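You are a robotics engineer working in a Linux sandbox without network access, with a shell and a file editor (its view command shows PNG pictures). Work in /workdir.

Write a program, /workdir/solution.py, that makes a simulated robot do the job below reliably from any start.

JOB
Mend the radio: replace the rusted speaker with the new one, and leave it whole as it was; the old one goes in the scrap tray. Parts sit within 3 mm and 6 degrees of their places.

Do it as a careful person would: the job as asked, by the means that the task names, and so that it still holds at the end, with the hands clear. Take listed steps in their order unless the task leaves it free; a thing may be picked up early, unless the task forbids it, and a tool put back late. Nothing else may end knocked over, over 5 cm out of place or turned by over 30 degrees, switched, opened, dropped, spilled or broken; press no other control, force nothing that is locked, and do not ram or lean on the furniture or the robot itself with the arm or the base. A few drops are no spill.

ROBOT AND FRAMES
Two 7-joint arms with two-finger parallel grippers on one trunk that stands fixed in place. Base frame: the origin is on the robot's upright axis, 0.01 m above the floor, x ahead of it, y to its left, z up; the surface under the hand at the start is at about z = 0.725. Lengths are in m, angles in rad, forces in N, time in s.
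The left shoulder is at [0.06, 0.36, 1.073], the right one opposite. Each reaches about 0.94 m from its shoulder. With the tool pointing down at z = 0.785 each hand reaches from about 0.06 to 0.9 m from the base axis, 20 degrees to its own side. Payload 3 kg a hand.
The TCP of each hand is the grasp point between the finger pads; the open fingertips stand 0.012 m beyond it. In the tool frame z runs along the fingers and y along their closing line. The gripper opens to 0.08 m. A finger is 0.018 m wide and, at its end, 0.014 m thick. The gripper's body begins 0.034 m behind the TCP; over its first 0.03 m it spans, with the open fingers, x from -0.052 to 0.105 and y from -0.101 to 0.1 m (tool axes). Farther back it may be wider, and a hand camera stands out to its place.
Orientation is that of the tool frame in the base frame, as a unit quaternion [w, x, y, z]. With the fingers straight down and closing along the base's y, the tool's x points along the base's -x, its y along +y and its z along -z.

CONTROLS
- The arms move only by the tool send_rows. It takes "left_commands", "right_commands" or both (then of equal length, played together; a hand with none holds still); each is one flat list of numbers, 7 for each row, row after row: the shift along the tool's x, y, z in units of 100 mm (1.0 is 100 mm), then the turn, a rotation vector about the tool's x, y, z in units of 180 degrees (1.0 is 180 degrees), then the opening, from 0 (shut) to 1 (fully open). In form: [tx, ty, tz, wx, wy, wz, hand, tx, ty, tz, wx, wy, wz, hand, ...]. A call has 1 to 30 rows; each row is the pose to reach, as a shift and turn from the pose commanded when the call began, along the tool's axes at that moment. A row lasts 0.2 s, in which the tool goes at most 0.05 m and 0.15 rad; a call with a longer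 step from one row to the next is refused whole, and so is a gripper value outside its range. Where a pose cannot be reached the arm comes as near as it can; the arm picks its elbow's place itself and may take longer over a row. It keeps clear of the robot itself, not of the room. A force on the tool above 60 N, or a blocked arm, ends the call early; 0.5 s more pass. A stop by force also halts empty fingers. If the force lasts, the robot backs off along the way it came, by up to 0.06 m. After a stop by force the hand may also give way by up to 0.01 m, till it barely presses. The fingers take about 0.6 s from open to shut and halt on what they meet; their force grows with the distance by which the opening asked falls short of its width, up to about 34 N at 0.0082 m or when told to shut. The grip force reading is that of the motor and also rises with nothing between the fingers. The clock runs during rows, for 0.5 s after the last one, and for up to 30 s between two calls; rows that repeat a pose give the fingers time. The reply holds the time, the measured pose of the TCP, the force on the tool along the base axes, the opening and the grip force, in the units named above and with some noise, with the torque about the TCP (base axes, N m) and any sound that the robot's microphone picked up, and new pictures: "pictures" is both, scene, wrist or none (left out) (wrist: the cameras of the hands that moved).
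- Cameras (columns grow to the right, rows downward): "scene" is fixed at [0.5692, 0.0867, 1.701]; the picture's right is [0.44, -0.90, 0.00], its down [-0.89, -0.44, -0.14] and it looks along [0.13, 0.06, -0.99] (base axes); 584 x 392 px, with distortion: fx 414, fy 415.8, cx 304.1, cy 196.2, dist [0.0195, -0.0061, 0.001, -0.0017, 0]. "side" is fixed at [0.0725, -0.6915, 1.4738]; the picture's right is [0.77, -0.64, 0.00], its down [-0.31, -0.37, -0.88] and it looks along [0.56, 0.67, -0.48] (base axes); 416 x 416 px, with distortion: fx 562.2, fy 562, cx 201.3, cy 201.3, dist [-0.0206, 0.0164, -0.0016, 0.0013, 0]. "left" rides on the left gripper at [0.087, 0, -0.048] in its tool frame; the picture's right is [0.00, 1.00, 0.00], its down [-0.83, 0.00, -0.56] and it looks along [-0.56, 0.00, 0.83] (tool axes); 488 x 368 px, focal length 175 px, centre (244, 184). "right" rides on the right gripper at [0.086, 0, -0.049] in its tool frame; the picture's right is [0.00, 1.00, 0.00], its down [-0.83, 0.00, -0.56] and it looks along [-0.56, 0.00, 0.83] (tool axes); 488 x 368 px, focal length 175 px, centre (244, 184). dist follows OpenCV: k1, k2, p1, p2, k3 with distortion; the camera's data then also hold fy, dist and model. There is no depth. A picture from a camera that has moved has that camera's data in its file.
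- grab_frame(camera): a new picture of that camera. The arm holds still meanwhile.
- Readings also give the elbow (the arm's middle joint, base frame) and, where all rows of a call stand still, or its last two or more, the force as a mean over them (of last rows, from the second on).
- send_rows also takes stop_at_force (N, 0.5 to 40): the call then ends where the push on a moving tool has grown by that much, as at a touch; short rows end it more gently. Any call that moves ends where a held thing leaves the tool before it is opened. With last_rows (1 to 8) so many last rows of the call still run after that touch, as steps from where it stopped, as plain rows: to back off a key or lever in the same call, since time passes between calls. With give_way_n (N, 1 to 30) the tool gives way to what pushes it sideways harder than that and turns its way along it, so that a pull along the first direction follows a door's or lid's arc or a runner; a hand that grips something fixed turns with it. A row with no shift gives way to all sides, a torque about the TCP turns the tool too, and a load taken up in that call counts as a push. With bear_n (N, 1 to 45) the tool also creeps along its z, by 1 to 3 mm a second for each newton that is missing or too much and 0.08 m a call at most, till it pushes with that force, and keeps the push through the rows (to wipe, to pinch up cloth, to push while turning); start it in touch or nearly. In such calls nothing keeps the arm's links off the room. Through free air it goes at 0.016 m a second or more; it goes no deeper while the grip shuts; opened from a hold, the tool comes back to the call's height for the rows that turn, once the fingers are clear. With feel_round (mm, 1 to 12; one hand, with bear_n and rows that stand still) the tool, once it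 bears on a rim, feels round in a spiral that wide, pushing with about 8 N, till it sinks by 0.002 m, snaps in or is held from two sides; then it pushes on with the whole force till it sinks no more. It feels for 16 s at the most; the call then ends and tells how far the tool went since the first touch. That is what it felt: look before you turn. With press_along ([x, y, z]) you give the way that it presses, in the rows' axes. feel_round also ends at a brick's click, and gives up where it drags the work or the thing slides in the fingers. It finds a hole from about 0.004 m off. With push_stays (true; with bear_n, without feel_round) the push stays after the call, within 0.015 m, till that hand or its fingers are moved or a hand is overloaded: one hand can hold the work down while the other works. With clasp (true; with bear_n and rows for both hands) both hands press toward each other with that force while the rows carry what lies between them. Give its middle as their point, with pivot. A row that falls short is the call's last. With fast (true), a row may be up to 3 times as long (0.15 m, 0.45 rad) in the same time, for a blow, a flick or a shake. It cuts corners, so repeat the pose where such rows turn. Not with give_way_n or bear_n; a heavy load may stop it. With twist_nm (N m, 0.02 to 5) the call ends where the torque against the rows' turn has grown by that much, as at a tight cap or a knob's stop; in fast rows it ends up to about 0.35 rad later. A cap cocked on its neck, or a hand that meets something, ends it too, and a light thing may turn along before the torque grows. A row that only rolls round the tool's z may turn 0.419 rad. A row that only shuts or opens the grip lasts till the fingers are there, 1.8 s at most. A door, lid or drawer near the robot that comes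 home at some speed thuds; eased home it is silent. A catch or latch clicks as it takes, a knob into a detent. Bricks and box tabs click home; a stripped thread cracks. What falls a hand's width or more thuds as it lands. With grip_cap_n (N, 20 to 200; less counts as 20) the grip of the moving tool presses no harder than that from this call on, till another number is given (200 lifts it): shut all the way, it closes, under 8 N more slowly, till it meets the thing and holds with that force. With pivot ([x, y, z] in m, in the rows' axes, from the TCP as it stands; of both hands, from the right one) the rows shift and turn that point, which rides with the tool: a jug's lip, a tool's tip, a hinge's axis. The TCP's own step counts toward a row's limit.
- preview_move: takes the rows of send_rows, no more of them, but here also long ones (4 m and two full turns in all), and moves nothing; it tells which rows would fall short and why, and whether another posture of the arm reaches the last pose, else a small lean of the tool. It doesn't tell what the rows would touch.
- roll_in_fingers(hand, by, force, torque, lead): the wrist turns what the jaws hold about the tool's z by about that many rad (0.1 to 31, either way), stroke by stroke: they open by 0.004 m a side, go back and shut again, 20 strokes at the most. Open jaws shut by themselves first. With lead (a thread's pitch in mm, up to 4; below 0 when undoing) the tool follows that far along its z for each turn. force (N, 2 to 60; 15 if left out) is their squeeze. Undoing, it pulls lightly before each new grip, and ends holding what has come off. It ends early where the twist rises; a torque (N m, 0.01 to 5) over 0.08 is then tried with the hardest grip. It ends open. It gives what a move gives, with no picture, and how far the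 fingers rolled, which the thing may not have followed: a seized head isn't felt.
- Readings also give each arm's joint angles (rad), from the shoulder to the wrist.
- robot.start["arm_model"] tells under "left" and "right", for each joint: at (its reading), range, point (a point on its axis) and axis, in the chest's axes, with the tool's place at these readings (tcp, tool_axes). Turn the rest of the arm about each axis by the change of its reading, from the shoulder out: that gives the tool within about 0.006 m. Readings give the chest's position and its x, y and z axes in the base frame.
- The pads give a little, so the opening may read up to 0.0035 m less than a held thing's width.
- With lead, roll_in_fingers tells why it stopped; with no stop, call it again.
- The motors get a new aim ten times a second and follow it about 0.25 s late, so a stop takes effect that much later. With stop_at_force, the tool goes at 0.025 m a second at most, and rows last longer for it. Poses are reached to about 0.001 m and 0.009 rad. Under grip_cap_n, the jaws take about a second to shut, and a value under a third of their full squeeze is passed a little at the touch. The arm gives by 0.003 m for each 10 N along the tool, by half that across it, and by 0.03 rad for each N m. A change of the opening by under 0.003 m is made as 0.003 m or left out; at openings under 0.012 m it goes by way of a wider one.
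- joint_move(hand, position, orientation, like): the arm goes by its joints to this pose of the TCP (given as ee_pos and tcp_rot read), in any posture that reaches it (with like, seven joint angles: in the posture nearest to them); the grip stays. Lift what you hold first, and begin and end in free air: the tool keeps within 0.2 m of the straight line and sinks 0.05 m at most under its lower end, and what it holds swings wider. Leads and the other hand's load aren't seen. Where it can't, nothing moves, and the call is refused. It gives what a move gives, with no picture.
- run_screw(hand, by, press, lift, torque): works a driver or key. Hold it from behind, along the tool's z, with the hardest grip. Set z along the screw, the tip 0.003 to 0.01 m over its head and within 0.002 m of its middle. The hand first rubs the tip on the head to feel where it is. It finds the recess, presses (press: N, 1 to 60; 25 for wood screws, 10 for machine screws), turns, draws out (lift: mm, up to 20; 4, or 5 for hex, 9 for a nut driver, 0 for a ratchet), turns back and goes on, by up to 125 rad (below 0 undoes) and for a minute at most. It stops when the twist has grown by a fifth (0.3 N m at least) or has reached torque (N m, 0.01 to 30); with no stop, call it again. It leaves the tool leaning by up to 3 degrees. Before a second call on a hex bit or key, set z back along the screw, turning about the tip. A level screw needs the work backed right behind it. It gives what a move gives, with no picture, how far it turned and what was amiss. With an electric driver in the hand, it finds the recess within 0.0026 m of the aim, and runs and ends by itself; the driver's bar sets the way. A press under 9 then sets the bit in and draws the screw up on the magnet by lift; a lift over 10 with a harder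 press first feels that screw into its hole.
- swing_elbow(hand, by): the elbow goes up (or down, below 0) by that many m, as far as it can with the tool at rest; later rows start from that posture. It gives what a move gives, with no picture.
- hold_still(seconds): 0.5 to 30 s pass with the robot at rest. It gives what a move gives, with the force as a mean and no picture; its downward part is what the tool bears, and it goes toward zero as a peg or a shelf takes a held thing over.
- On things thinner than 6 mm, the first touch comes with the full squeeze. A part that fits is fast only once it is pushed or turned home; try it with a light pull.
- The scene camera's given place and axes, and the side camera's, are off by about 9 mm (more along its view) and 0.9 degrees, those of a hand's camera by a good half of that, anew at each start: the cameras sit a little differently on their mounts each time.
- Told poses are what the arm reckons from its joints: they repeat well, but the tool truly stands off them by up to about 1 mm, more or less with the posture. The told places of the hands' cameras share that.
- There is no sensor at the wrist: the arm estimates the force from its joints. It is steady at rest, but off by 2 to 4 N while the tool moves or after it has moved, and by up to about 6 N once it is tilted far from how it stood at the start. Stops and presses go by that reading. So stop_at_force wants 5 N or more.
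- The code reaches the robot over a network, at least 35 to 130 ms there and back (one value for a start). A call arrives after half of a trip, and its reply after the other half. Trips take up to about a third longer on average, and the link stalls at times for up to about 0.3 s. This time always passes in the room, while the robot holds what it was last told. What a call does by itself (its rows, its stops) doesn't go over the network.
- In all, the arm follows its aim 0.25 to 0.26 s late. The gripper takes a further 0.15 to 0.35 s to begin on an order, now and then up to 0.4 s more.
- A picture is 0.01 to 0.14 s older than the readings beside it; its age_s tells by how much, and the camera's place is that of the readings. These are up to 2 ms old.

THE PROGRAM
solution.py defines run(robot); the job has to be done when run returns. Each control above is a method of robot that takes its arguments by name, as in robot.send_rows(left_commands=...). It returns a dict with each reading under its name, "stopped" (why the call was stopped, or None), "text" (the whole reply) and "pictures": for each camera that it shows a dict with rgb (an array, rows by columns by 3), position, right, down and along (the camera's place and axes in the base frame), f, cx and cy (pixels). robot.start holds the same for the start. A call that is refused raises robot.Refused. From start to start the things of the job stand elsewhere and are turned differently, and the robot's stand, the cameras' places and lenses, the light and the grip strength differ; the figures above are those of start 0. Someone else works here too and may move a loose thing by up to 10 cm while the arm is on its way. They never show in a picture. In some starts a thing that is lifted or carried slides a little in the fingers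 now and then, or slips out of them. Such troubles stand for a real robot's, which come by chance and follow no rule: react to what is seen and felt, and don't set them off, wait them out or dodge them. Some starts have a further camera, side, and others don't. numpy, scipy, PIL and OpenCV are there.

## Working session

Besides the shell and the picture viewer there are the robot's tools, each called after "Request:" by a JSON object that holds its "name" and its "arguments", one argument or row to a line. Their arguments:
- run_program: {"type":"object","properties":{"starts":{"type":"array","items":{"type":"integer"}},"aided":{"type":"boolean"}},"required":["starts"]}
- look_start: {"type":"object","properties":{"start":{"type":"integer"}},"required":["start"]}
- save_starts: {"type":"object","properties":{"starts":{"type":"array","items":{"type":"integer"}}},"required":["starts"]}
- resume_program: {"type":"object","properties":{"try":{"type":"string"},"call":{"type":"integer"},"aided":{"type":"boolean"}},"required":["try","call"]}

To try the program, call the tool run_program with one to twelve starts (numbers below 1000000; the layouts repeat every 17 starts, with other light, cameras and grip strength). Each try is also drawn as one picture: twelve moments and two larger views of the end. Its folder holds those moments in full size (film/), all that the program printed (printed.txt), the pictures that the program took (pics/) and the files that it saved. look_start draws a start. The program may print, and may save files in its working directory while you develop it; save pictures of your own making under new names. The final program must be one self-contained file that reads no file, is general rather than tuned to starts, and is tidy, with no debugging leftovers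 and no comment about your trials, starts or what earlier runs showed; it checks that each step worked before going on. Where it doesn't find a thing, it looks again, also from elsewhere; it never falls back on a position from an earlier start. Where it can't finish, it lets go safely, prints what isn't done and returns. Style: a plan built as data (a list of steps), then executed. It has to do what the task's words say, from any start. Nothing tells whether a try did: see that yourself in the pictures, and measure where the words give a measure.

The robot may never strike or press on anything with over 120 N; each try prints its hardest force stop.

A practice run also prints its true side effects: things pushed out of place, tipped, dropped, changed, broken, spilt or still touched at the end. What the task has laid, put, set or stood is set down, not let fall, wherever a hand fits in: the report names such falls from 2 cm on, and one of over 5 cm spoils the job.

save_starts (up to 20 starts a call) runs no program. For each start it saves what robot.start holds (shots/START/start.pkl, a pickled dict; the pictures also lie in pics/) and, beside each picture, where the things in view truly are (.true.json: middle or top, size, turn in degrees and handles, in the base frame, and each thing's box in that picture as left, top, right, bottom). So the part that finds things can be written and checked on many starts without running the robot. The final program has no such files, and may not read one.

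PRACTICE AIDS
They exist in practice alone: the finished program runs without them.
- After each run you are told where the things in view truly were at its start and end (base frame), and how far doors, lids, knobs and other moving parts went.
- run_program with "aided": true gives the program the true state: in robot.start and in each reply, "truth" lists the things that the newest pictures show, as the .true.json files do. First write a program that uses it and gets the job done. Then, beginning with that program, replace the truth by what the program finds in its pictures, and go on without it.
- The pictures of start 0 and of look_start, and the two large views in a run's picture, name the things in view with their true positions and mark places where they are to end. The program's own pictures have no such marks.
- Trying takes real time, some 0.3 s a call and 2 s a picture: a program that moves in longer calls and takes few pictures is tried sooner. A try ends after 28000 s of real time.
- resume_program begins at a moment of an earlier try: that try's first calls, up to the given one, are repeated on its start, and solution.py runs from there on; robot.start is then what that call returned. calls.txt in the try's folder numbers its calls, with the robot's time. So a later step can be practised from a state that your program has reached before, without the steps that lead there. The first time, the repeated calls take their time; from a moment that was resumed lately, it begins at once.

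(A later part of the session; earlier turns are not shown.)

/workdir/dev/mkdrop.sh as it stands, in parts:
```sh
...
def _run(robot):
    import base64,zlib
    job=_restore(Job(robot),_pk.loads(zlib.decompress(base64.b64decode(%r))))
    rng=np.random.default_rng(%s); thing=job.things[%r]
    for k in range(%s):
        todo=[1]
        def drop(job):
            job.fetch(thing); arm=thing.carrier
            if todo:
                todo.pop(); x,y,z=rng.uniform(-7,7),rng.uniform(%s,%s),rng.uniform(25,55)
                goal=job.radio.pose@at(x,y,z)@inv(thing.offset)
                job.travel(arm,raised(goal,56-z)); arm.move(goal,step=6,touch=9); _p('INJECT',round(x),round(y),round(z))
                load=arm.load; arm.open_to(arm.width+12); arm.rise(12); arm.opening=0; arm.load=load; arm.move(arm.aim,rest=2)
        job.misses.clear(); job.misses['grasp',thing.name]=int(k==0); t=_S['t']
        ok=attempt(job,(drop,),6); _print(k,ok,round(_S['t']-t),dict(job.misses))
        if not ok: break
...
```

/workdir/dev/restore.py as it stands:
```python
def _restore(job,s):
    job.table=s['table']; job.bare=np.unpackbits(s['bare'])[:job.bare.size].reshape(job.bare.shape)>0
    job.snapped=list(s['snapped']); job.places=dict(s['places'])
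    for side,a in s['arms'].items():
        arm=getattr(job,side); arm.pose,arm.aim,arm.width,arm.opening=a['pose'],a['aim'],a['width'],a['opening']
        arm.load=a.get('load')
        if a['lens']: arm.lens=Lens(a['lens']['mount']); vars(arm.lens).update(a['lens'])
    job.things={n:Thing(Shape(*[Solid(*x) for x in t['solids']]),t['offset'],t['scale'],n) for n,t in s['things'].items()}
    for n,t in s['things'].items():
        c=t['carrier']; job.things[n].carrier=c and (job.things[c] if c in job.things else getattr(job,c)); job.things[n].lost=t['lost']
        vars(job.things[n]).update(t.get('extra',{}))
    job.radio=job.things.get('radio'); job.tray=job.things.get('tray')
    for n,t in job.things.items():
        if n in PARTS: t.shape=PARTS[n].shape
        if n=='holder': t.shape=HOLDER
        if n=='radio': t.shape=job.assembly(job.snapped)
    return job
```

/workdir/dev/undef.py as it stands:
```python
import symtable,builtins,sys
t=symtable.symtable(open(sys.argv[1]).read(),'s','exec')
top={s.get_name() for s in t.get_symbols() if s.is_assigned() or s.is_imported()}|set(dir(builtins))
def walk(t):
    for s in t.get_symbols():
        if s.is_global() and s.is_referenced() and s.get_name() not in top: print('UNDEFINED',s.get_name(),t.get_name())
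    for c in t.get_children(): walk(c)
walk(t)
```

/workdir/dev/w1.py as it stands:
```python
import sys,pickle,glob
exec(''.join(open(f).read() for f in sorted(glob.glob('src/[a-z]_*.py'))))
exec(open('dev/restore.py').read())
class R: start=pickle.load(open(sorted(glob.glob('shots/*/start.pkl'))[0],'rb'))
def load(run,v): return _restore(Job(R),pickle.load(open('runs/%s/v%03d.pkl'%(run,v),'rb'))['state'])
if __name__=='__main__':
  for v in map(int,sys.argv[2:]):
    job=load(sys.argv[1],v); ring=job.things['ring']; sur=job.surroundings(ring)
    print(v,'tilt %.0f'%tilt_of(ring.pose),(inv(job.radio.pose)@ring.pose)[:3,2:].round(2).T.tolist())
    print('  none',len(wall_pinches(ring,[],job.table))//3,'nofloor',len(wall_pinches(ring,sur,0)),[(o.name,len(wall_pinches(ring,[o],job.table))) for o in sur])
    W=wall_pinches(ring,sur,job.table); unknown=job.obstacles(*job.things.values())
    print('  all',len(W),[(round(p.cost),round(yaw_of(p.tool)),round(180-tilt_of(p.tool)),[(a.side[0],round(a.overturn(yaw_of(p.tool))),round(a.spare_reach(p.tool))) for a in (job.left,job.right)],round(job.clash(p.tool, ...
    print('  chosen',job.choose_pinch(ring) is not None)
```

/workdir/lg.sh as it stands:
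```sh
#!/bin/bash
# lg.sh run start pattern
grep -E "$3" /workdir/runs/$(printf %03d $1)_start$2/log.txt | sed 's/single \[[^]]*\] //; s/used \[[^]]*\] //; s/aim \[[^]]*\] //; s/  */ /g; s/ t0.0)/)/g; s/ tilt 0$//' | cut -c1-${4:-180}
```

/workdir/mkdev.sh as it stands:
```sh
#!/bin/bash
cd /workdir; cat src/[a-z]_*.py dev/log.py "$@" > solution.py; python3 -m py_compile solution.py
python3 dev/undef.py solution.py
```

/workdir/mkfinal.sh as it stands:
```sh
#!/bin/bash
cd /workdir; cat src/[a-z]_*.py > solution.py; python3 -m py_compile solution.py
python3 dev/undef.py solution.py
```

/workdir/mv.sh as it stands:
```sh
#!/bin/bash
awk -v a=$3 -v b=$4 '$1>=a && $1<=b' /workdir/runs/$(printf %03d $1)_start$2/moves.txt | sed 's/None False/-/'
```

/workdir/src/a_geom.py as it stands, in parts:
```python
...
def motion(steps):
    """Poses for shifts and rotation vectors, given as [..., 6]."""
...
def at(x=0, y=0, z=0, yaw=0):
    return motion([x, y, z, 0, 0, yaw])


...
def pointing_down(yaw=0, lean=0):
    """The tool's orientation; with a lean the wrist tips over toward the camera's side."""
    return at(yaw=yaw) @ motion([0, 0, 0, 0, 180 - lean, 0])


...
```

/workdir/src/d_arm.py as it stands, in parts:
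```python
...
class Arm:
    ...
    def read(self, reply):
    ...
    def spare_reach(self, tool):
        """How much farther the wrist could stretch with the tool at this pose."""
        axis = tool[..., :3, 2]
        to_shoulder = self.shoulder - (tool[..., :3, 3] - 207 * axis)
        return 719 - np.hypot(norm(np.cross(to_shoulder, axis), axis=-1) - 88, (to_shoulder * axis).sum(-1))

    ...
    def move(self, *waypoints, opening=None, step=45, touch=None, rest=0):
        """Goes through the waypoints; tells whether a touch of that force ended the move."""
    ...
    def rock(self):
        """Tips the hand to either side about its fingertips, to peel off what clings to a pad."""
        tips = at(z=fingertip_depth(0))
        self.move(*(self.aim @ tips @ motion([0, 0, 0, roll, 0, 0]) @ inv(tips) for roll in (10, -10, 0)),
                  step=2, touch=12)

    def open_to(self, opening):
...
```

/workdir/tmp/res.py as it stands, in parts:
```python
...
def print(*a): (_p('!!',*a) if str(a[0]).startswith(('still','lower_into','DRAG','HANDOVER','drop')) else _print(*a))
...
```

Request:
{"name": "resume_program", "arguments": {
  "try": "102_start3036",
  "call": 226,
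  "aided": true
}}

```text
start 3036: the program ran to its end; ended at 1482 s after 573 calls; force stops 0; side effects: mend case was pushed out of place; mend old is still touched; picture: runs/116_start3036/film.png
truly, at the start (base frame, m): new speaker middle [0.637, 0.04, 0.731], turned -89.0 degrees; radio chassis middle [0.79, 0.221, 0.772], turned -93.0 degrees; flat battery pack middle [0.789, 0.198, 0.774], turned -93.0 degrees; belt clip middle [0.792, 0.254, 0.788], turned -93.0 degrees; scrap tray top [0.701, 0.445, 0.729], turned -93.0 degrees; scrap tray middle [0.701, 0.445, 0.737], turned -93.0 degrees; radio housing middle [0.791, 0.271, 0.761], turned -93.0 degrees; log book middle [0.592, -0.26, 0.735], turned -89.0 degrees
truly, at the end (base frame, m): new speaker middle [0.58, 0.065, 0.731], turned -89.0 degrees; speaker retainer middle [0.644, 0.328, 0.73], turned -93.0 degrees; circuit board middle [0.7, 0.592, 0.73], turned -93.0 degrees; shield can middle [0.572, -0.006, 0.731], turned -93.0 degrees; radio chassis middle [0.614, 0.585, 0.735], turned -93.0 degrees; flat battery pack middle [0.636, -0.056, 0.733], turned -93.0 degrees; belt clip middle [0.587, 0.224, 0.731], turned -92.0 degrees; rusted speaker middle [0.573, -0.128, 0.743], turned 143.0 degrees; scrap tray top [0.701, 0.445, 0.729], turned -93.0 degrees; log book middle [0.592, -0.26, 0.735], turned -89.0 degrees; yellow t-shirt middle [0.775, -0.398, 0.73], its own corners (two of the hem, then the upper outer ends) [[0.999, -0.13, 0.727], [0.975, -0.627, 0.727], [0.633, -0.759, 0.728], [0.936, -0.108, 0.728]], the middle of its top edge [0.904, -0.492, 0.731], 61% lying open; radio housing middle [0.664, 0.171, 0.753], turned -93.0 degrees; torch middle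 [0.773, -0.749, 0.774], turned -93.0 degrees; earpiece case middle [0.853, -0.743, 0.737], turned -93.0 degrees
[44] 0 True 448 {('grasp', 'old speaker'): 1, ('pinch', 'old speaker'): 1}
[80] 1 True 67 {('grasp', 'old speaker'): 0, ('pinch', 'old speaker'): 1}
[104] 2 True 44 {('grasp', 'old speaker'): 0}
[140] 3 True 62 {('grasp', 'old speaker'): 0, ('pinch', 'old speaker'): 1}
[176] 4 True 66 {('grasp', 'old speaker'): 0, ('pinch', 'old speaker'): 1}
[232] 5 True 124 {('grasp', 'old speaker'): 0, ('drag', 'old speaker'): 2, ('pinch', 'old speaker'): 1}
[268] 6 True 66 {('grasp', 'old speaker'): 0, ('pinch', 'old speaker'): 1}
[305] 7 True 69 {('grasp', 'old speaker'): 0, ('pinch', 'old speaker'): 1}
[362] 8 True 131 {('grasp', 'old speaker'): 0, ('drag', 'old speaker'): 1, ('pinch', 'old speaker'): 1}
[398] 9 True 67 {('grasp', 'old speaker'): 0, ('pinch', 'old speaker'): 1}
[445] 10 True 97 {('grasp', 'old speaker'): 0, ('drag', 'old speaker'): 1, ('pinch', 'old speaker'): 1}
[469] 11 True 42 {('grasp', 'old speaker'): 0}
[525] 12 True 101 {('grasp', 'old speaker'): 0, ('pinch', 'old speaker'): 1}
[573] 13 True 98 {('grasp', 'old speaker'): 0, ('pinch', 'old speaker'): 1}
calls 573 pics 101 sim 1482 real 859
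```

```bash
cd /workdir && ./lg.sh 115 3036 'INJECT|lie|PINCH|pinched|LAID|!!' 150 | head -9; ./mv.sh 115 3036 27 34 | grep -v 'travel\|right'| cut -c1-125; for r in 080_start2001 093_start273 099_start3027; do grep 'STEP take out ring' runs/$r/log.txt | cut -c1-50; done
```

```text
 11 INJECT -6 -26 49
 14 !! drop: the load slipped in the left hand
 25 lie v5 ring True c0.65 e0.96 g0.13 tilt 106 at [-20. -22. 25.] alt c0.25 t75 TRUE d[-0.7 0.3 1.9] yaw+0.0 tilt 106
 26 PINCH left ring cost 48 (641.3 106.7 764.0 y-4.5 t13.5) w28.4 o33.4 d4.4
 31 !! drop: the fingers missed the ring
 42 lie v8 ring True c1.12 e0.97 g0.19 tilt 0 at [ -0. -29. 10.] alt c0.58 t180 TRUE d[0.4 0.1 0.2] yaw+0.0
 51 !! 0 True 439 {('grasp', 'ring'): 1, ('pinch', 'ring'): 1}
 53 INJECT 1 -32 38
 56 !! drop: the load slipped in the left hand
27 left close_on 11 9 False aim (640.5 106.4 766.9 y-4.5 t13.5) pose (640.2 106.4 766.8 y-4.5 t13.6) F -1 -1 0.6 w 32.8 j 0.3
28 left advance 3 7 False aim (642.1 107.1 759.8 y-4.5 t13.5) pose (642.1 107.1 759.9 y-4.5 t13.6) F 0 -1 -1.1 w 33.0 j 0.3 0
29 left open_to 2 - aim (642.1 107.0 759.8 y-4.5 t13.5) pose (642.1 107.0 759.8 y-4.5 t13.6) F 0 -1 -1.3 w 0.0 j 0.3 0.7 0.1
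30 left open_to 2 - aim (642.1 107.0 759.8 y-4.5 t13.5) pose (642.1 107.0 759.8 y-4.5 t13.6) F 0 -1 -1.2 w 33.0 j 0.3 0.7 0.1
31 left advance 7 - aim (631.4 102.6 808.3 y-4.5 t13.6) pose (631.5 102.7 808.0 y-4.5 t13.6) F -1 0 -1.0 w 33.0 j 0.3 0.6 0.1
32 left rise 8 20 False aim (631.3 102.6 845.9 y-4.5 t13.5) pose (631.3 102.7 845.9 y-4.5 t13.5) F 0 -1 -2.2 w 33.0 j 0.3 0.5
33 left open_to 2 - aim (631.4 102.6 846.0 y-4.5 t13.5) pose (631.4 102.6 846.3 y-4.5 t13.5) F 1 -1 -1.6 w 0.0 j 0.3 0.5 0.1
34 left open_to 2 - aim (631.4 102.6 846.1 y-4.5 t13.5) pose (631.4 102.6 846.3 y-4.5 t13.5) F 0 -1 -1.6 w 33.0 j 0.3 0.5 0.1
 209  == STEP take out ring t=363 real 388 cpu 16 
 206  == STEP take out ring t=332 real 334 cpu 14 
 201  == STEP take out ring t=338 real 303 cpu 13 
```

```bash
cd /workdir && sed -i "s/_print(k,ok,round(_S\['t'\]-t),dict(job.misses))/_print(k,ok,{a:n for (a,b),n in job.misses.items() if n})/" dev/mkdrop.sh && dev/mkdrop.sh 099_start3027 201 ring 12 5 -36 20
```

```text
(no output)
```

Request:
{"name": "resume_program", "arguments": {
  "try": "099_start3027",
  "call": 201,
  "aided": true
}}

```text
start 3027: the program ran to its end; ended at 1386 s after 525 calls; force stops 0; side effects: mend case was pushed out of place; mend retainer is still touched; picture: runs/117_start3027/film.png
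truly, at the start (base frame, m): new speaker middle [0.667, 0.008, 0.735], turned -93.0 degrees; radio chassis middle [0.81, 0.152, 0.775], turned -96.0 degrees; flat battery pack middle [0.808, 0.129, 0.776], turned -96.0 degrees; belt clip middle [0.813, 0.184, 0.79], turned -96.0 degrees; scrap tray top [0.732, 0.38, 0.733], turned -96.0 degrees; log book middle [0.587, -0.319, 0.738], turned -92.0 degrees; scrap tray middle [0.732, 0.38, 0.741], turned -96.0 degrees
truly, at the end (base frame, m): new speaker middle [0.603, 0.024, 0.735], turned -93.0 degrees; speaker retainer middle [0.628, 0.362, 0.745], turned 100.0 degrees; circuit board middle [0.756, 0.528, 0.734], turned -96.0 degrees; shield can middle [0.636, 0.272, 0.734], turned -96.0 degrees; radio chassis middle [0.668, 0.528, 0.738], turned -96.0 degrees; flat battery pack middle [0.62, -0.072, 0.737], turned -96.0 degrees; belt clip middle [0.612, 0.176, 0.735], turned -96.0 degrees; rusted speaker middle [0.693, 0.051, 0.738], turned -92.0 degrees; scrap tray top [0.732, 0.38, 0.733], turned -96.0 degrees; scrap tray middle [0.732, 0.38, 0.741], turned -96.0 degrees; radio housing middle [0.696, 0.127, 0.756], turned -93.0 degrees; yellow t-shirt middle [0.763, -0.466, 0.734], its own corners (two of the hem, then the upper outer ends) [[1.001, -0.209, 0.731], [0.951, -0.705, 0.731], [0.603, -0.819, 0.732], [0.94, -0.185, 0.732]], the middle of its top edge [0.888, -0.566, 0.735], 61% lying open; log book middle [0.587, -0.319, 0.738], turned -92.0 degrees; radio service leaflet middle [1.058, 0.224, 0.867], turned -80.0 degrees
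[52] 0 True {'grasp': 1, 'pinch': 1}
[98] 1 True {'pinch': 1}
[144] 2 True {'pinch': 1}
[188] 3 True {'pinch': 1}
[231] 4 True {'pinch': 1}
[274] 5 True {'pinch': 1}
[317] 6 True {'pinch': 1}
[360] 7 True {'pinch': 1}
[404] 8 True {'pinch': 1}
[447] 9 True {'pinch': 1}
[482] 10 True {}
[525] 11 True {'pinch': 1}
calls 525 pics 108 sim 1386 real 858
```

```bash
cd /workdir && ./lg.sh 117 3027 '!!' 100 | grep -v 'slipped\|True' ; ./lg.sh 117 3027 'lie' 80 | grep -o 'tilt [0-9]*' | awk '$2>40' | tr '\n' ' '; dev/mkdrop.sh 080_start2001 209 ring 12 6 -45 10
```

```text
 125 !! drop: the left hand fell short of its aim
```

Request:
{"name": "resume_program", "arguments": {
  "try": "080_start2001",
  "call": 209,
  "aided": true
}}

```text
start 2001: the program ran to its end; ended at 1486 s after 549 calls; force stops 1, the hardest at 108 N; side effects: mend case was pushed out of place; mend retainer is still touched; picture: runs/118_start2001/film.png
truly, at the start (base frame, m): new speaker middle [0.651, 0.037, 0.742], turned -125.0 degrees; radio chassis middle [0.79, 0.207, 0.787], turned -92.0 degrees; flat battery pack middle [0.789, 0.181, 0.789], turned -92.0 degrees; belt clip middle [0.791, 0.245, 0.805], turned -92.0 degrees; scrap tray top [0.698, 0.431, 0.739], turned -92.0 degrees; log book middle [0.599, -0.277, 0.744], turned -88.0 degrees; scrap tray middle [0.698, 0.431, 0.746], turned -92.0 degrees
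truly, at the end (base frame, m): new speaker middle [0.644, 0.32, 0.742], turned -125.0 degrees; speaker retainer middle [0.58, 0.088, 0.753], turned -34.0 degrees; circuit board middle [0.66, 0.768, 0.741], turned -92.0 degrees; shield can middle [0.764, 0.52, 0.741], turned -92.0 degrees; radio chassis middle [0.644, 0.592, 0.746], turned -92.0 degrees; flat battery pack middle [0.621, -0.056, 0.744], turned -91.0 degrees; belt clip middle [0.604, 0.432, 0.742], turned -92.0 degrees; rusted speaker middle [0.669, 0.077, 0.745], turned -92.0 degrees; scrap tray top [0.697, 0.426, 0.739], turned -92.0 degrees; radio housing middle [0.672, 0.164, 0.766], turned -92.0 degrees; yellow t-shirt middle [0.784, -0.412, 0.74], its own corners (two of the hem, then the upper outer ends) [[1.004, -0.14, 0.737], [0.988, -0.638, 0.737], [0.648, -0.775, 0.738], [0.941, -0.12, 0.738]], the middle of its top edge [0.915, -0.504, 0.741], 61% lying open; log book middle [0.599, -0.277, 0.744], turned -88.0 degrees; scrap tray middle [0.697, 0.426, 0.746], turned -92.0 degrees; torch middle [0.788, -0.763, 0.784], turned -92.0 degrees; radio service leaflet middle [0.966, 0.214, 0.863], turned -101.0 degrees; earpiece case middle [0.868, -0.756, 0.747], turned -92.0 degrees
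[53] 0 True {'grasp': 1, 'pinch': 1}
[96] 1 True {'pinch': 1}
[141] 2 True {'pinch': 1}
[186] 3 True {'pinch': 1}
[230] 4 True {'pinch': 1}
[276] 5 True {'pinch': 1}
[331] 6 True {'pinch': 1}
[374] 7 True {'pinch': 1}
[417] 8 True {'pinch': 1}
[461] 9 True {'pinch': 1}
[505] 10 True {'pinch': 1}
[549] 11 True {'pinch': 1}
calls 549 pics 109 sim 1486 real 952
```

```bash
cd /workdir && ./lg.sh 118 2001 '!!|limit' 230 | grep -v 'slipped\|True'; n=$(grep -m1 'passed its limit' runs/118_start2001/log.txt | awk '{print $1}'); echo $n; awk -v n=$n '$1>=n-14 && $1<=n+1' runs/118_start2001/log.txt | cut -c1-150; ./mv.sh 118 2001 $((n-6)) $((n+3)) | cut -c1-130; echo; awk '$1>=120 && $1<=125' runs/117_start3027/log.txt | cut -c1-250;  ./mv.sh 117 3027 122 127 | cut -c1-150
```

```text
 257 !! drop: the left hand fell short of its aim
 298 !! HANDOVER ring

   0  == STEP drop t=0 real 0 cpu 1 rss 86 86
1 left travel 19 - aim (671.2 80.7 828.6 y-1.5 t0.0) pose (670.7 80.2 829.6 y-1.7 t0.1) F 2 -1 1.2 w 38.2 j 0.1 0.7 0.4
3 left poise 1 - aim (669.3 81.6 828.8 y-1.6 t0.0) pose (668.5 81.9 829.3 y-1.8 t0.1) F 3 0 1.4 w 38.2 j 0.1 0.7 0.4

 122   let_go ring (652.9 647.7 730.0 y-5.7 t0.0) held at [ 0.08 -0.05 -1.02 -0.05 -0.22  0.14] push 0.3
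 124        text: ['left hand out of reach, approached as far as the arm can: row 2 (row 2: the arm is stretched; short by 0.003 m and 0.087 rad)']
 125        text: ['left hand out of reach, approached as far as the arm can: row 3 (row 3: the arm is stretched; short by 0.009 m and 0.0 rad)']
 125  !! drop: the left hand fell short of its aim
122 left rise 8 7 True aim (665.4 645.8 749.4 y-110.3 t35.6) pose (666.0 645.6 749.4 y-110.2 t35.6) F 0 1 0.3 w 2.7 j -0.9 1.5 1.0
123 left open_to 2 - aim (665.6 645.8 749.4 y-110.3 t35.6) pose (666.0 645.7 749.4 y-110.2 t35.6) F 0 1 0.2 w 9.2 j -0.9 1.5 1.0
124 left rock 7 12 True aim (665.6 645.8 749.4 y-110.3 t35.6) pose (666.2 646.3 747.8 y-111.8 t36.6) F -0 4 0.0 w 9.2 j -0.8 1.5 1.0
126 left rise 16 20 False aim (669.7 653.9 839.0 y-111.2 t36.4) pose (669.6 654.2 839.1 y-111.3 t36.5) F 1 1 -0.4 w 9.2 j -0.8 1.3 0.6
127 left open_to 2 - aim (669.6 654.0 839.0 y-111.2 t36.4) pose (669.5 654.2 838.9 y-111.3 t36.5) F 1 1 0.0 w 0.0 j -0.8 1.3 0.6
```

```bash
cd /workdir && grep -n 'text:' runs/118_start2001/log.txt | cut -c1-220; awk '$1>=255 && $1<=256' runs/118_start2001/log.txt | cut -c1-170; ./mv.sh 118 2001 255 262 | cut -c1-150; echo; ./mv.sh 118 2001 296 316 | cut -c1-135
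```

```text
117: 257        text: ['left hand out of reach, approached as far as the arm can: row 2 (row 2: the arm is stretched; short by 0.002 m and 0.07 rad)']
 255   let_go ring (724.4 584.4 735.9 y43.1 t0.0) held at [0.04 0.06 0.2  0.11 0.06 0.28] push 2.2
255 left rise 8 7 True aim (712.6 591.4 757.0 y-111.2 t35.0) pose (712.9 591.7 757.0 y-111.0 t35.0) F -0 1 2.2 w 2.0 j -0.8 1.3 0.6
256 left open_to 2 - aim (712.7 591.4 757.0 y-111.3 t35.0) pose (713.1 591.5 757.0 y-111.5 t34.9) F -0 -1 1.6 w 8.2 j -0.8 1.3 0.6
258 left rise 16 20 False aim (713.3 590.3 837.2 y-114.5 t35.2) pose (712.8 590.7 837.5 y-114.5 t35.2) F 1 1 -0.5 w 8.2 j -0.6 1.2 0.5
259 left open_to 2 - aim (713.1 590.4 837.3 y-114.5 t35.2) pose (712.8 590.8 837.4 y-114.5 t35.2) F 1 1 -0.5 w 0.0 j -0.6 1.2 0.5
260 left open_to 2 - aim (713.0 590.6 837.3 y-114.5 t35.2) pose (712.8 590.9 837.4 y-114.5 t35.2) F 1 1 -0.5 w 8.0 j -0.6 1.2 0.5
261 right open_to 2 - aim (621.1 -480.8 955.3 y45.0 t0.1) pose (621.0 -480.7 955.4 y45.0 t0.1) F -1 -0 0.5 w 0.0 j -0.3 0.2 0.1
262 right open_to 2 - aim (621.1 -480.8 955.3 y45.0 t0.1) pose (621.0 -480.7 955.4 y45.0 t0.1) F -1 -0 0.5 w 69.0 j -0.3 0.2 0.1

296 left advance 3 7 False aim (666.7 127.0 765.3 y71.2 t12.1) pose (666.6 127.1 765.4 y71.3 t12.0) F -0 -0 4.5 w 18.2 j 0.4 0.8 -0.1
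297 left open_to 2 - aim (666.5 127.0 765.4 y71.2 t12.1) pose (666.3 126.8 765.6 y71.3 t12.1) F -2 -1 4.1 w 8.6 j 0.4 0.8 -0.1
298 left rise 12 - aim (666.6 127.1 815.3 y71.3 t12.1) pose (666.8 127.4 814.9 y71.3 t12.0) F -0 -1 -1.8 w 8.6 j 0.4 0.7 -0.1
299 left stand_by 17 - aim (620.4 480.0 955.8 y-44.9 t0.1) pose (621.4 480.0 955.7 y-44.7 t0.3) F 1 -2 0.3 w 8.6 j -0.1 0.2 -0.1
300 left hand_over 15 - aim (672.2 122.8 910.5 y-90.4 t84.7) pose (672.0 122.7 910.9 y-90.7 t84.8) F 1 1 2.3 w 8.4 j -0.2 1.0 0.4
301 left settle 1 - aim (672.2 122.9 910.4 y-90.3 t84.6) pose (672.0 122.8 910.8 y-90.5 t84.7) F 1 1 3.0 w 8.4 j -0.2 1.0 0.4
302 right hand_over 17 - aim (667.9 55.0 925.9 y-90.0 t90.0) pose (667.8 55.3 925.9 y-89.9 t90.0) F -4 -3 0.6 w 45.8 j -0.1 0.9 0.6
303 right close_on 7 18 False aim (667.9 86.8 925.8 y-89.8 t90.0) pose (667.6 86.6 925.6 y-89.3 t89.9) F -3 -2 1.4 w 45.8 j -0.1 0.9 0.
304 right advance 4 16 False aim (667.8 97.4 926.0 y-89.6 t89.9) pose (667.6 97.7 926.6 y-89.3 t89.9) F -3 -2 1.7 w 45.8 j -0.0 1.0 0.6
305 right open_to 2 - aim (667.6 97.4 925.8 y-89.5 t89.9) pose (667.3 97.2 925.4 y-89.3 t89.8) F -3 -2 2.0 w 30.6 j -0.1 1.0 0.6
306 left open_to 2 - aim (672.2 122.8 910.4 y-90.5 t84.6) pose (672.2 122.6 910.2 y-90.9 t84.6) F -0 0 3.5 w 24.4 j -0.2 1.0 0.4
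307 left advance 10 - aim (730.0 249.6 923.4 y-90.6 t84.6) pose (729.8 249.5 923.0 y-90.9 t84.6) F -1 1 2.0 w 24.4 j -0.3 1.2 0.3
308 left stand_by 12 - aim (619.8 480.0 956.1 y-45.0 t0.1) pose (619.3 480.1 956.6 y-44.9 t0.4) F 2 -3 1.7 w 24.4 j -0.1 0.2 -0.1
309 right hand_over 14 - aim (668.1 112.0 926.0 y45.0 t0.0) pose (668.4 111.9 926.2 y45.0 t0.2) F 0 1 -0.1 w 30.6 j 0.7 0.9 -0.0
310 right travel 18 - aim (701.0 -30.2 766.5 y144.8 t0.3) pose (701.0 -30.2 766.8 y144.5 t0.2) F 0 0 0.0 w 30.6 j 0.3 1.0 0.2
311 right rise 8 7 True aim (701.0 -30.2 752.0 y144.8 t0.3) pose (700.9 -30.2 752.0 y145.0 t0.2) F -1 0 1.4 w 30.6 j 0.3 1.0 0.2
312 right open_to 2 - aim (701.0 -30.3 752.0 y144.9 t0.3) pose (700.9 -30.3 752.0 y145.0 t0.2) F -1 0 1.6 w 46.6 j 0.3 1.0 0.2
313 right advance 6 - aim (700.7 -30.4 797.2 y144.9 t0.2) pose (700.4 -30.6 797.6 y145.0 t0.2) F -0 2 1.4 w 46.6 j 0.3 0.9 0.2
314 right open_to 2 - aim (700.6 -30.4 797.2 y144.9 t0.2) pose (700.4 -30.6 797.4 y145.0 t0.2) F -0 3 1.3 w 0.0 j 0.3 0.9 0.2
315 right open_to 2 - aim (700.5 -30.5 797.3 y144.9 t0.2) pose (700.4 -30.6 797.4 y145.0 t0.2) F 0 2 1.3 w 46.0 j 0.3 0.9 0.2
```

```bash
cd /workdir && grep 'limit' runs/080_start2001/log.txt | cut -c1-200; grep 'STEP take out \(battery\|chassis\)' runs/080_start2001/log.txt | cut -c1-50; python3 - <<'EOF'
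p='src/d_arm.py'
s=open(p).read()
s=s.replace('''        self.move(*(self.aim @ tips @ motion([0, 0, 0, roll, 0, 0]) @ inv(tips) for roll in (10, -10, 0)),
                  step=2, touch=12)
''','''        tipped = self.aim @ tips @ motion([(0, 0, 0, roll, 0, 0) for roll in (10, -10)]) @ inv(tips)
        self.move(*tipped[self.spare_reach(tipped) > 10], self.aim, step=2, touch=12)
''')
open(p,'w').write(s)
EOF
cat > dev/w3.py <<'EOF'
__name__='x'; exec(open('dev/w1.py').read())
job=load('118_start2001',3); arm=job.left; tips=at(z=12)
for p in (at(665.6,645.8,749.4)@pointing_down(-110.3,35.6),at(712.7,591.4,757)@pointing_down(-111.3,35)):
    print([round(arm.spare_reach(p@tips@motion([0,0,0,r,0,0])@inv(tips))) for r in (0,10,-10)], round(arm.spare_reach(p@at(z=-45))))
EOF
python3 dev/w3.py
```

```text
 132       text: ['heard: pop', 'stopped in row 1 (left hand): the force on the tool passed its limit at 108 N (the readings are from after the stop); the commanded pose is now the measured one']
  99  == STEP take out battery t=171 real 170 cpu 
 145  == STEP take out chassis t=238 real 246 cpu 
[27, 1, 53] 11
[15, -14, 43] 0
```

```bash
cd /workdir && ./mkfinal.sh; mkdir -p bak/19 && cp src/* bak/19/ && cp solution.py bak/final_g.py && md5sum solution.py && diff bak/final_f.py solution.py; awk 'length>110' solution.py | wc -l; grep -n 'truth\|open(\|pickle' solution.py
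```

```text
1d51074c22ec2b04656f20bc18ba43a8  solution.py
754a755,760
>     def rock(self):
>         """Tips the hand to either side about its fingertips, to peel off what clings to a pad."""
>         tips = at(z=fingertip_depth(0))
>         tipped = self.aim @ tips @ motion([(0, 0, 0, roll, 0, 0) for roll in (10, -10)]) @ inv(tips)
>         self.move(*tipped[self.spare_reach(tipped) > 10], self.aim, step=2, touch=12)
> 
1420a1427,1448
> def wall_pinches(ring, obstacles, floor):
>     """The ways to take the ring by its wall: if the hand leans, a corner of one finger fits in the bore."""
>     flange, collar, bore = (ring.scale * solid.high for solid in RING.solids)
>     up, chord = np.sign(ring.pose[2, 2]), 12  # how much of that finger's width goes in
>     top = at(*(ring.pose @ ring.middle)[:3, 3]) @ swing((0, 0, 1), up * ring.pose[:3, 2]) @ ring.middle
>     inner, outer = np.sqrt(bore[0] ** 2 - chord ** 2 / 4), (collar if up > 0 else flange)[0]
>     opening, found = inner + outer - 14, []
>     hand = hand_points(opening)
>     for side, way, lean, roll in itertools.product((1, -1), (1, -1), (25, 35), (0, 8, -8, 16, -16)):
>         corner = motion([-way * chord / 2, side * (inner + outer) / 2, 0, roll, 0, 0])
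>         tools = (top @ lattice(None, None, None, None, None, (180, 10)) @ corner
>                  @ pointing_down(0, way * lean) @ at(-9 * way, 0, -fingertip_depth(0)))
>         deepest = chord * np.sin(np.radians(lean))
>         tools = tools[carry(tools @ at(z=deepest), hand)[..., 2].min(1) > floor + 2]
>         for margin in (1.2, 3):
>             depth = np.minimum(free_travel(tools, hand, obstacles, margin), deepest)
>             total = 85 + 20 * tools[:, 2, 2] + 0.5 * abs(roll) - 5 * np.minimum(depth, 5) - 3 * margin
>             found += [Pinch(total[k], tools[k], outer - inner, opening, depth[k])
>                       for k in np.flatnonzero(depth > 4)]
>     return found
> 
> 
1423c1451
<     found = []
---
>     found = wall_pinches(thing, obstacles, floor) if thing.shape is RING else []
1621a1650
>             wider = 2 if self.misses['grasp', thing.name] else 0
1623c1652
<             self.travel(arm, raised(tool_for(thing, grip), 70), self.opening_for(thing, grip))
---
>             self.travel(arm, raised(tool_for(thing, grip), 70), self.opening_for(thing, grip) + wider)
1648,1649c1677,1681
<         opening = self.opening_for(thing, self.grips_of(thing)[0]) if carrier else arm.width + 16
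<         arm.open_to(opening)
---
>         if thing.shape is RING and abs(offset[1, 3]) > 8:  # held by its wall
>             arm.open_to(arm.width + 6)
>             arm.rock()
>         else:
>             arm.open_to(self.opening_for(thing, self.grips_of(thing)[0]) if carrier else arm.width + 16)
1808c1840,1841
<         if not arm.shut_on(pinch.width, 6):
---
>         leeway = 12 if thing.shape is RING else 6  # the fingers may meet its flange instead of its collar
>         if not arm.shut_on(pinch.width, leeway):
0
```

Request:
{"name": "run_program", "arguments": {
  "starts": [3040,3041,3042,3043,3044,3045]
}}

```text
start 3040: the program ran to its end; ended at 724 s after 442 calls; force stops 0; side effects: none; picture: runs/119_start3040/film.png
truly, at the start (base frame, m): new speaker middle [0.641, 0.07, 0.75], turned -82.0 degrees; radio chassis middle [0.786, 0.219, 0.795], turned -92.0 degrees; flat battery pack middle [0.785, 0.193, 0.797], turned -92.0 degrees; belt clip middle [0.788, 0.256, 0.813], turned -92.0 degrees; scrap tray top [0.695, 0.443, 0.747], turned -92.0 degrees; log book middle [0.593, -0.264, 0.752], turned -88.0 degrees; scrap tray middle [0.695, 0.443, 0.755], turned -92.0 degrees; radio housing middle [0.787, 0.275, 0.783], turned -92.0 degrees
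truly, at the end (base frame, m): new speaker middle [0.786, 0.186, 0.762], turned -80.0 degrees; radio chassis middle [0.786, 0.218, 0.795], turned -92.0 degrees; flat battery pack middle [0.785, 0.193, 0.797], turned -92.0 degrees; belt clip middle [0.787, 0.256, 0.813], turned -92.0 degrees; rusted speaker middle [0.696, 0.442, 0.754], turned -90.0 degrees; scrap tray top [0.695, 0.443, 0.747], turned -92.0 degrees; scrap tray middle [0.695, 0.443, 0.755], turned -92.0 degrees; yellow t-shirt middle [0.777, -0.4, 0.748], its own corners (two of the hem, then the upper outer ends) [[0.999, -0.13, 0.745], [0.979, -0.627, 0.745], [0.639, -0.762, 0.746], [0.936, -0.109, 0.746]], the middle of its top edge [0.907, -0.493, 0.749], 61% lying open; log book middle [0.593, -0.264, 0.752], turned -88.0 degrees; radio housing middle [0.787, 0.274, 0.783], turned -92.0 degrees; torch middle [0.779, -0.752, 0.786], turned -92.0 degrees; earpiece case middle [0.859, -0.745, 0.755], turned -92.0 degrees
The radio is mended.

start 3041: the program ran to its end; ended at 742 s after 437 calls; force stops 0; side effects: none; picture: runs/119_start3041/film.png
truly, at the start (base frame, m): new speaker middle [0.735, -0.078, 0.741], turned -118.0 degrees; radio chassis middle [0.815, 0.149, 0.781], turned -96.0 degrees; flat battery pack middle [0.813, 0.126, 0.783], turned -96.0 degrees; belt clip middle [0.819, 0.183, 0.797], turned -96.0 degrees; scrap tray top [0.739, 0.379, 0.738], turned -96.0 degrees; log book middle [0.589, -0.319, 0.743], turned -92.0 degrees; scrap tray middle [0.739, 0.379, 0.745], turned -96.0 degrees
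truly, at the end (base frame, m): new speaker middle [0.813, 0.121, 0.751], turned -120.0 degrees; radio chassis middle [0.816, 0.15, 0.781], turned -96.0 degrees; flat battery pack middle [0.813, 0.127, 0.783], turned -96.0 degrees; belt clip middle [0.819, 0.183, 0.797], turned -96.0 degrees; rusted speaker middle [0.736, 0.377, 0.744], turned -89.0 degrees; scrap tray top [0.739, 0.379, 0.738], turned -96.0 degrees; yellow t-shirt middle [0.764, -0.468, 0.739], its own corners (two of the hem, then the upper outer ends) [[1.003, -0.213, 0.736], [0.95, -0.708, 0.736], [0.601, -0.82, 0.737], [0.942, -0.188, 0.737]], the middle of its top edge [0.888, -0.569, 0.74], 61% lying open; scrap tray middle [0.739, 0.379, 0.745], turned -96.0 degrees; log book middle [0.589, -0.319, 0.743], turned -92.0 degrees; radio housing middle [0.82, 0.2, 0.77], turned -96.0 degrees; torch middle [0.742, -0.818, 0.783], turned -96.0 degrees; earpiece case middle [0.823, -0.817, 0.746], turned -96.0 degrees
The radio is mended.

start 3042: the program ran to its end; ended at 739 s after 438 calls; force stops 0; side effects: none; picture: runs/119_start3042/film.png
truly, at the start (base frame, m): new speaker middle [0.709, 0.021, 0.74], turned -65.0 degrees; radio chassis middle [0.774, 0.254, 0.784], turned -89.0 degrees; flat battery pack middle [0.774, 0.228, 0.786], turned -89.0 degrees; belt clip middle [0.774, 0.29, 0.801], turned -89.0 degrees; scrap tray top [0.671, 0.472, 0.737], turned -89.0 degrees; scrap tray middle [0.671, 0.472, 0.745], turned -89.0 degrees; log book middle [0.605, -0.238, 0.741], turned -85.0 degrees
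truly, at the end (base frame, m): new speaker middle [0.774, 0.222, 0.751], turned -65.0 degrees; radio chassis middle [0.774, 0.254, 0.784], turned -89.0 degrees; flat battery pack middle [0.775, 0.229, 0.786], turned -89.0 degrees; belt clip middle [0.773, 0.291, 0.801], turned -89.0 degrees; rusted speaker middle [0.669, 0.472, 0.744], turned -90.0 degrees; scrap tray top [0.671, 0.472, 0.737], turned -89.0 degrees; scrap tray middle [0.671, 0.472, 0.745], turned -89.0 degrees; radio housing middle [0.772, 0.309, 0.772], turned -89.0 degrees; yellow t-shirt middle [0.796, -0.365, 0.738], its own corners (two of the hem, then the upper outer ends) [[1.004, -0.084, 0.735], [1.01, -0.581, 0.735], [0.677, -0.734, 0.736], [0.94, -0.066, 0.736]], the middle of its top edge [0.931, -0.451, 0.739], 61% lying open; log book middle [0.605, -0.238, 0.741], turned -85.0 degrees; torch middle [0.816, -0.716, 0.78], turned -89.0 degrees; earpiece case middle [0.896, -0.705, 0.744], turned -89.0 degrees
The radio is mended.

start 3043: the program ran to its end; ended at 774 s after 476 calls; force stops 0; side effects: none; picture: runs/119_start3043/film.png
truly, at the start (base frame, m): new speaker middle [0.674, 0.047, 0.732], turned -121.0 degrees; radio chassis middle [0.806, 0.1, 0.772], turned -100.0 degrees; flat battery pack middle [0.802, 0.077, 0.774], turned -100.0 degrees; belt clip middle [0.813, 0.133, 0.787], turned -100.0 degrees; scrap tray top [0.748, 0.334, 0.729], turned -100.0 degrees; log book middle [0.546, -0.35, 0.734], turned -96.0 degrees; scrap tray middle [0.748, 0.334, 0.736], turned -100.0 degrees
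truly, at the end (base frame, m): new speaker middle [0.802, 0.073, 0.742], turned -120.0 degrees; radio chassis middle [0.807, 0.101, 0.772], turned -100.0 degrees; flat battery pack middle [0.802, 0.078, 0.774], turned -101.0 degrees; belt clip middle [0.812, 0.133, 0.787], turned -101.0 degrees; scrap tray top [0.748, 0.334, 0.729], turned -100.0 degrees; yellow t-shirt middle [0.709, -0.511, 0.73], its own corners (two of the hem, then the upper outer ends) [[0.967, -0.276, 0.727], [0.876, -0.765, 0.727], [0.52, -0.85, 0.728], [0.908, -0.246, 0.728]], the middle of its top edge [0.824, -0.622, 0.731], 61% lying open; log book middle [0.546, -0.35, 0.734], turned -96.0 degrees; scrap tray middle [0.748, 0.334, 0.736], turned -100.0 degrees; radio housing middle [0.814, 0.15, 0.761], turned -100.0 degrees
put in board: the load slipped in the left hand
The radio is mended.

start 3044: the program ran to its end; ended at 764 s after 470 calls; force stops 0; side effects: none; picture: runs/119_start3044/film.png
truly, at the start (base frame, m): new speaker middle [0.667, 0.008, 0.735], turned -93.0 degrees; radio chassis middle [0.81, 0.151, 0.775], turned -96.0 degrees; flat battery pack middle [0.808, 0.129, 0.776], turned -96.0 degrees; belt clip middle [0.813, 0.184, 0.79], turned -96.0 degrees; scrap tray top [0.733, 0.38, 0.733], turned -96.0 degrees; scrap tray middle [0.733, 0.38, 0.741], turned -96.0 degrees; log book middle [0.587, -0.319, 0.738], turned -92.0 degrees; radio housing middle [0.814, 0.2, 0.764], turned -96.0 degrees
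truly, at the end (base frame, m): new speaker middle [0.808, 0.124, 0.745], turned -95.0 degrees; radio chassis middle [0.81, 0.151, 0.775], turned -96.0 degrees; flat battery pack middle [0.808, 0.129, 0.776], turned -96.0 degrees; belt clip middle [0.814, 0.184, 0.79], turned -96.0 degrees; rusted speaker middle [0.731, 0.379, 0.739], turned -90.0 degrees; scrap tray top [0.734, 0.385, 0.733], turned -98.0 degrees; scrap tray middle [0.734, 0.385, 0.741], turned -98.0 degrees; yellow t-shirt middle [0.763, -0.466, 0.734], its own corners (two of the hem, then the upper outer ends) [[1.001, -0.209, 0.731], [0.951, -0.705, 0.731], [0.603, -0.819, 0.732], [0.94, -0.185, 0.732]], the middle of its top edge [0.888, -0.566, 0.735], 61% lying open; log book middle [0.587, -0.319, 0.738], turned -92.0 degrees; radio housing middle [0.814, 0.2, 0.764], turned -96.0 degrees
take out board: the load slipped in the left hand
The radio is mended.

start 3045: the program ran to its end; ended at 734 s after 433 calls; force stops 0; side effects: none; picture: runs/119_start3045/film.png
truly, at the start (base frame, m): new speaker middle [0.824, -0.044, 0.743], turned -110.0 degrees; radio chassis middle [0.807, 0.122, 0.784], turned -99.0 degrees; flat battery pack middle [0.803, 0.098, 0.786], turned -99.0 degrees; belt clip middle [0.812, 0.156, 0.8], turned -99.0 degrees; scrap tray top [0.742, 0.355, 0.74], turned -99.0 degrees; scrap tray middle [0.742, 0.355, 0.747], turned -99.0 degrees; log book middle [0.558, -0.335, 0.745], turned -95.0 degrees; radio housing middle [0.814, 0.173, 0.773], turned -99.0 degrees
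truly, at the end (base frame, m): new speaker middle [0.803, 0.094, 0.753], turned -110.0 degrees; radio chassis middle [0.808, 0.122, 0.784], turned -99.0 degrees; flat battery pack middle [0.804, 0.099, 0.786], turned -99.0 degrees; belt clip middle [0.813, 0.156, 0.8], turned -99.0 degrees; rusted speaker middle [0.742, 0.352, 0.747], turned -91.0 degrees; scrap tray top [0.743, 0.355, 0.74], turned -99.0 degrees; yellow t-shirt middle [0.725, -0.492, 0.741], its own corners (two of the hem, then the upper outer ends) [[0.977, -0.249, 0.738], [0.899, -0.741, 0.738], [0.545, -0.835, 0.739], [0.917, -0.221, 0.739]], the middle of its top edge [0.843, -0.599, 0.742], 61% lying open; log book middle [0.558, -0.335, 0.745], turned -95.0 degrees; scrap tray middle [0.743, 0.355, 0.747], turned -99.0 degrees; radio housing middle [0.814, 0.173, 0.773], turned -99.0 degrees
The radio is mended.
```

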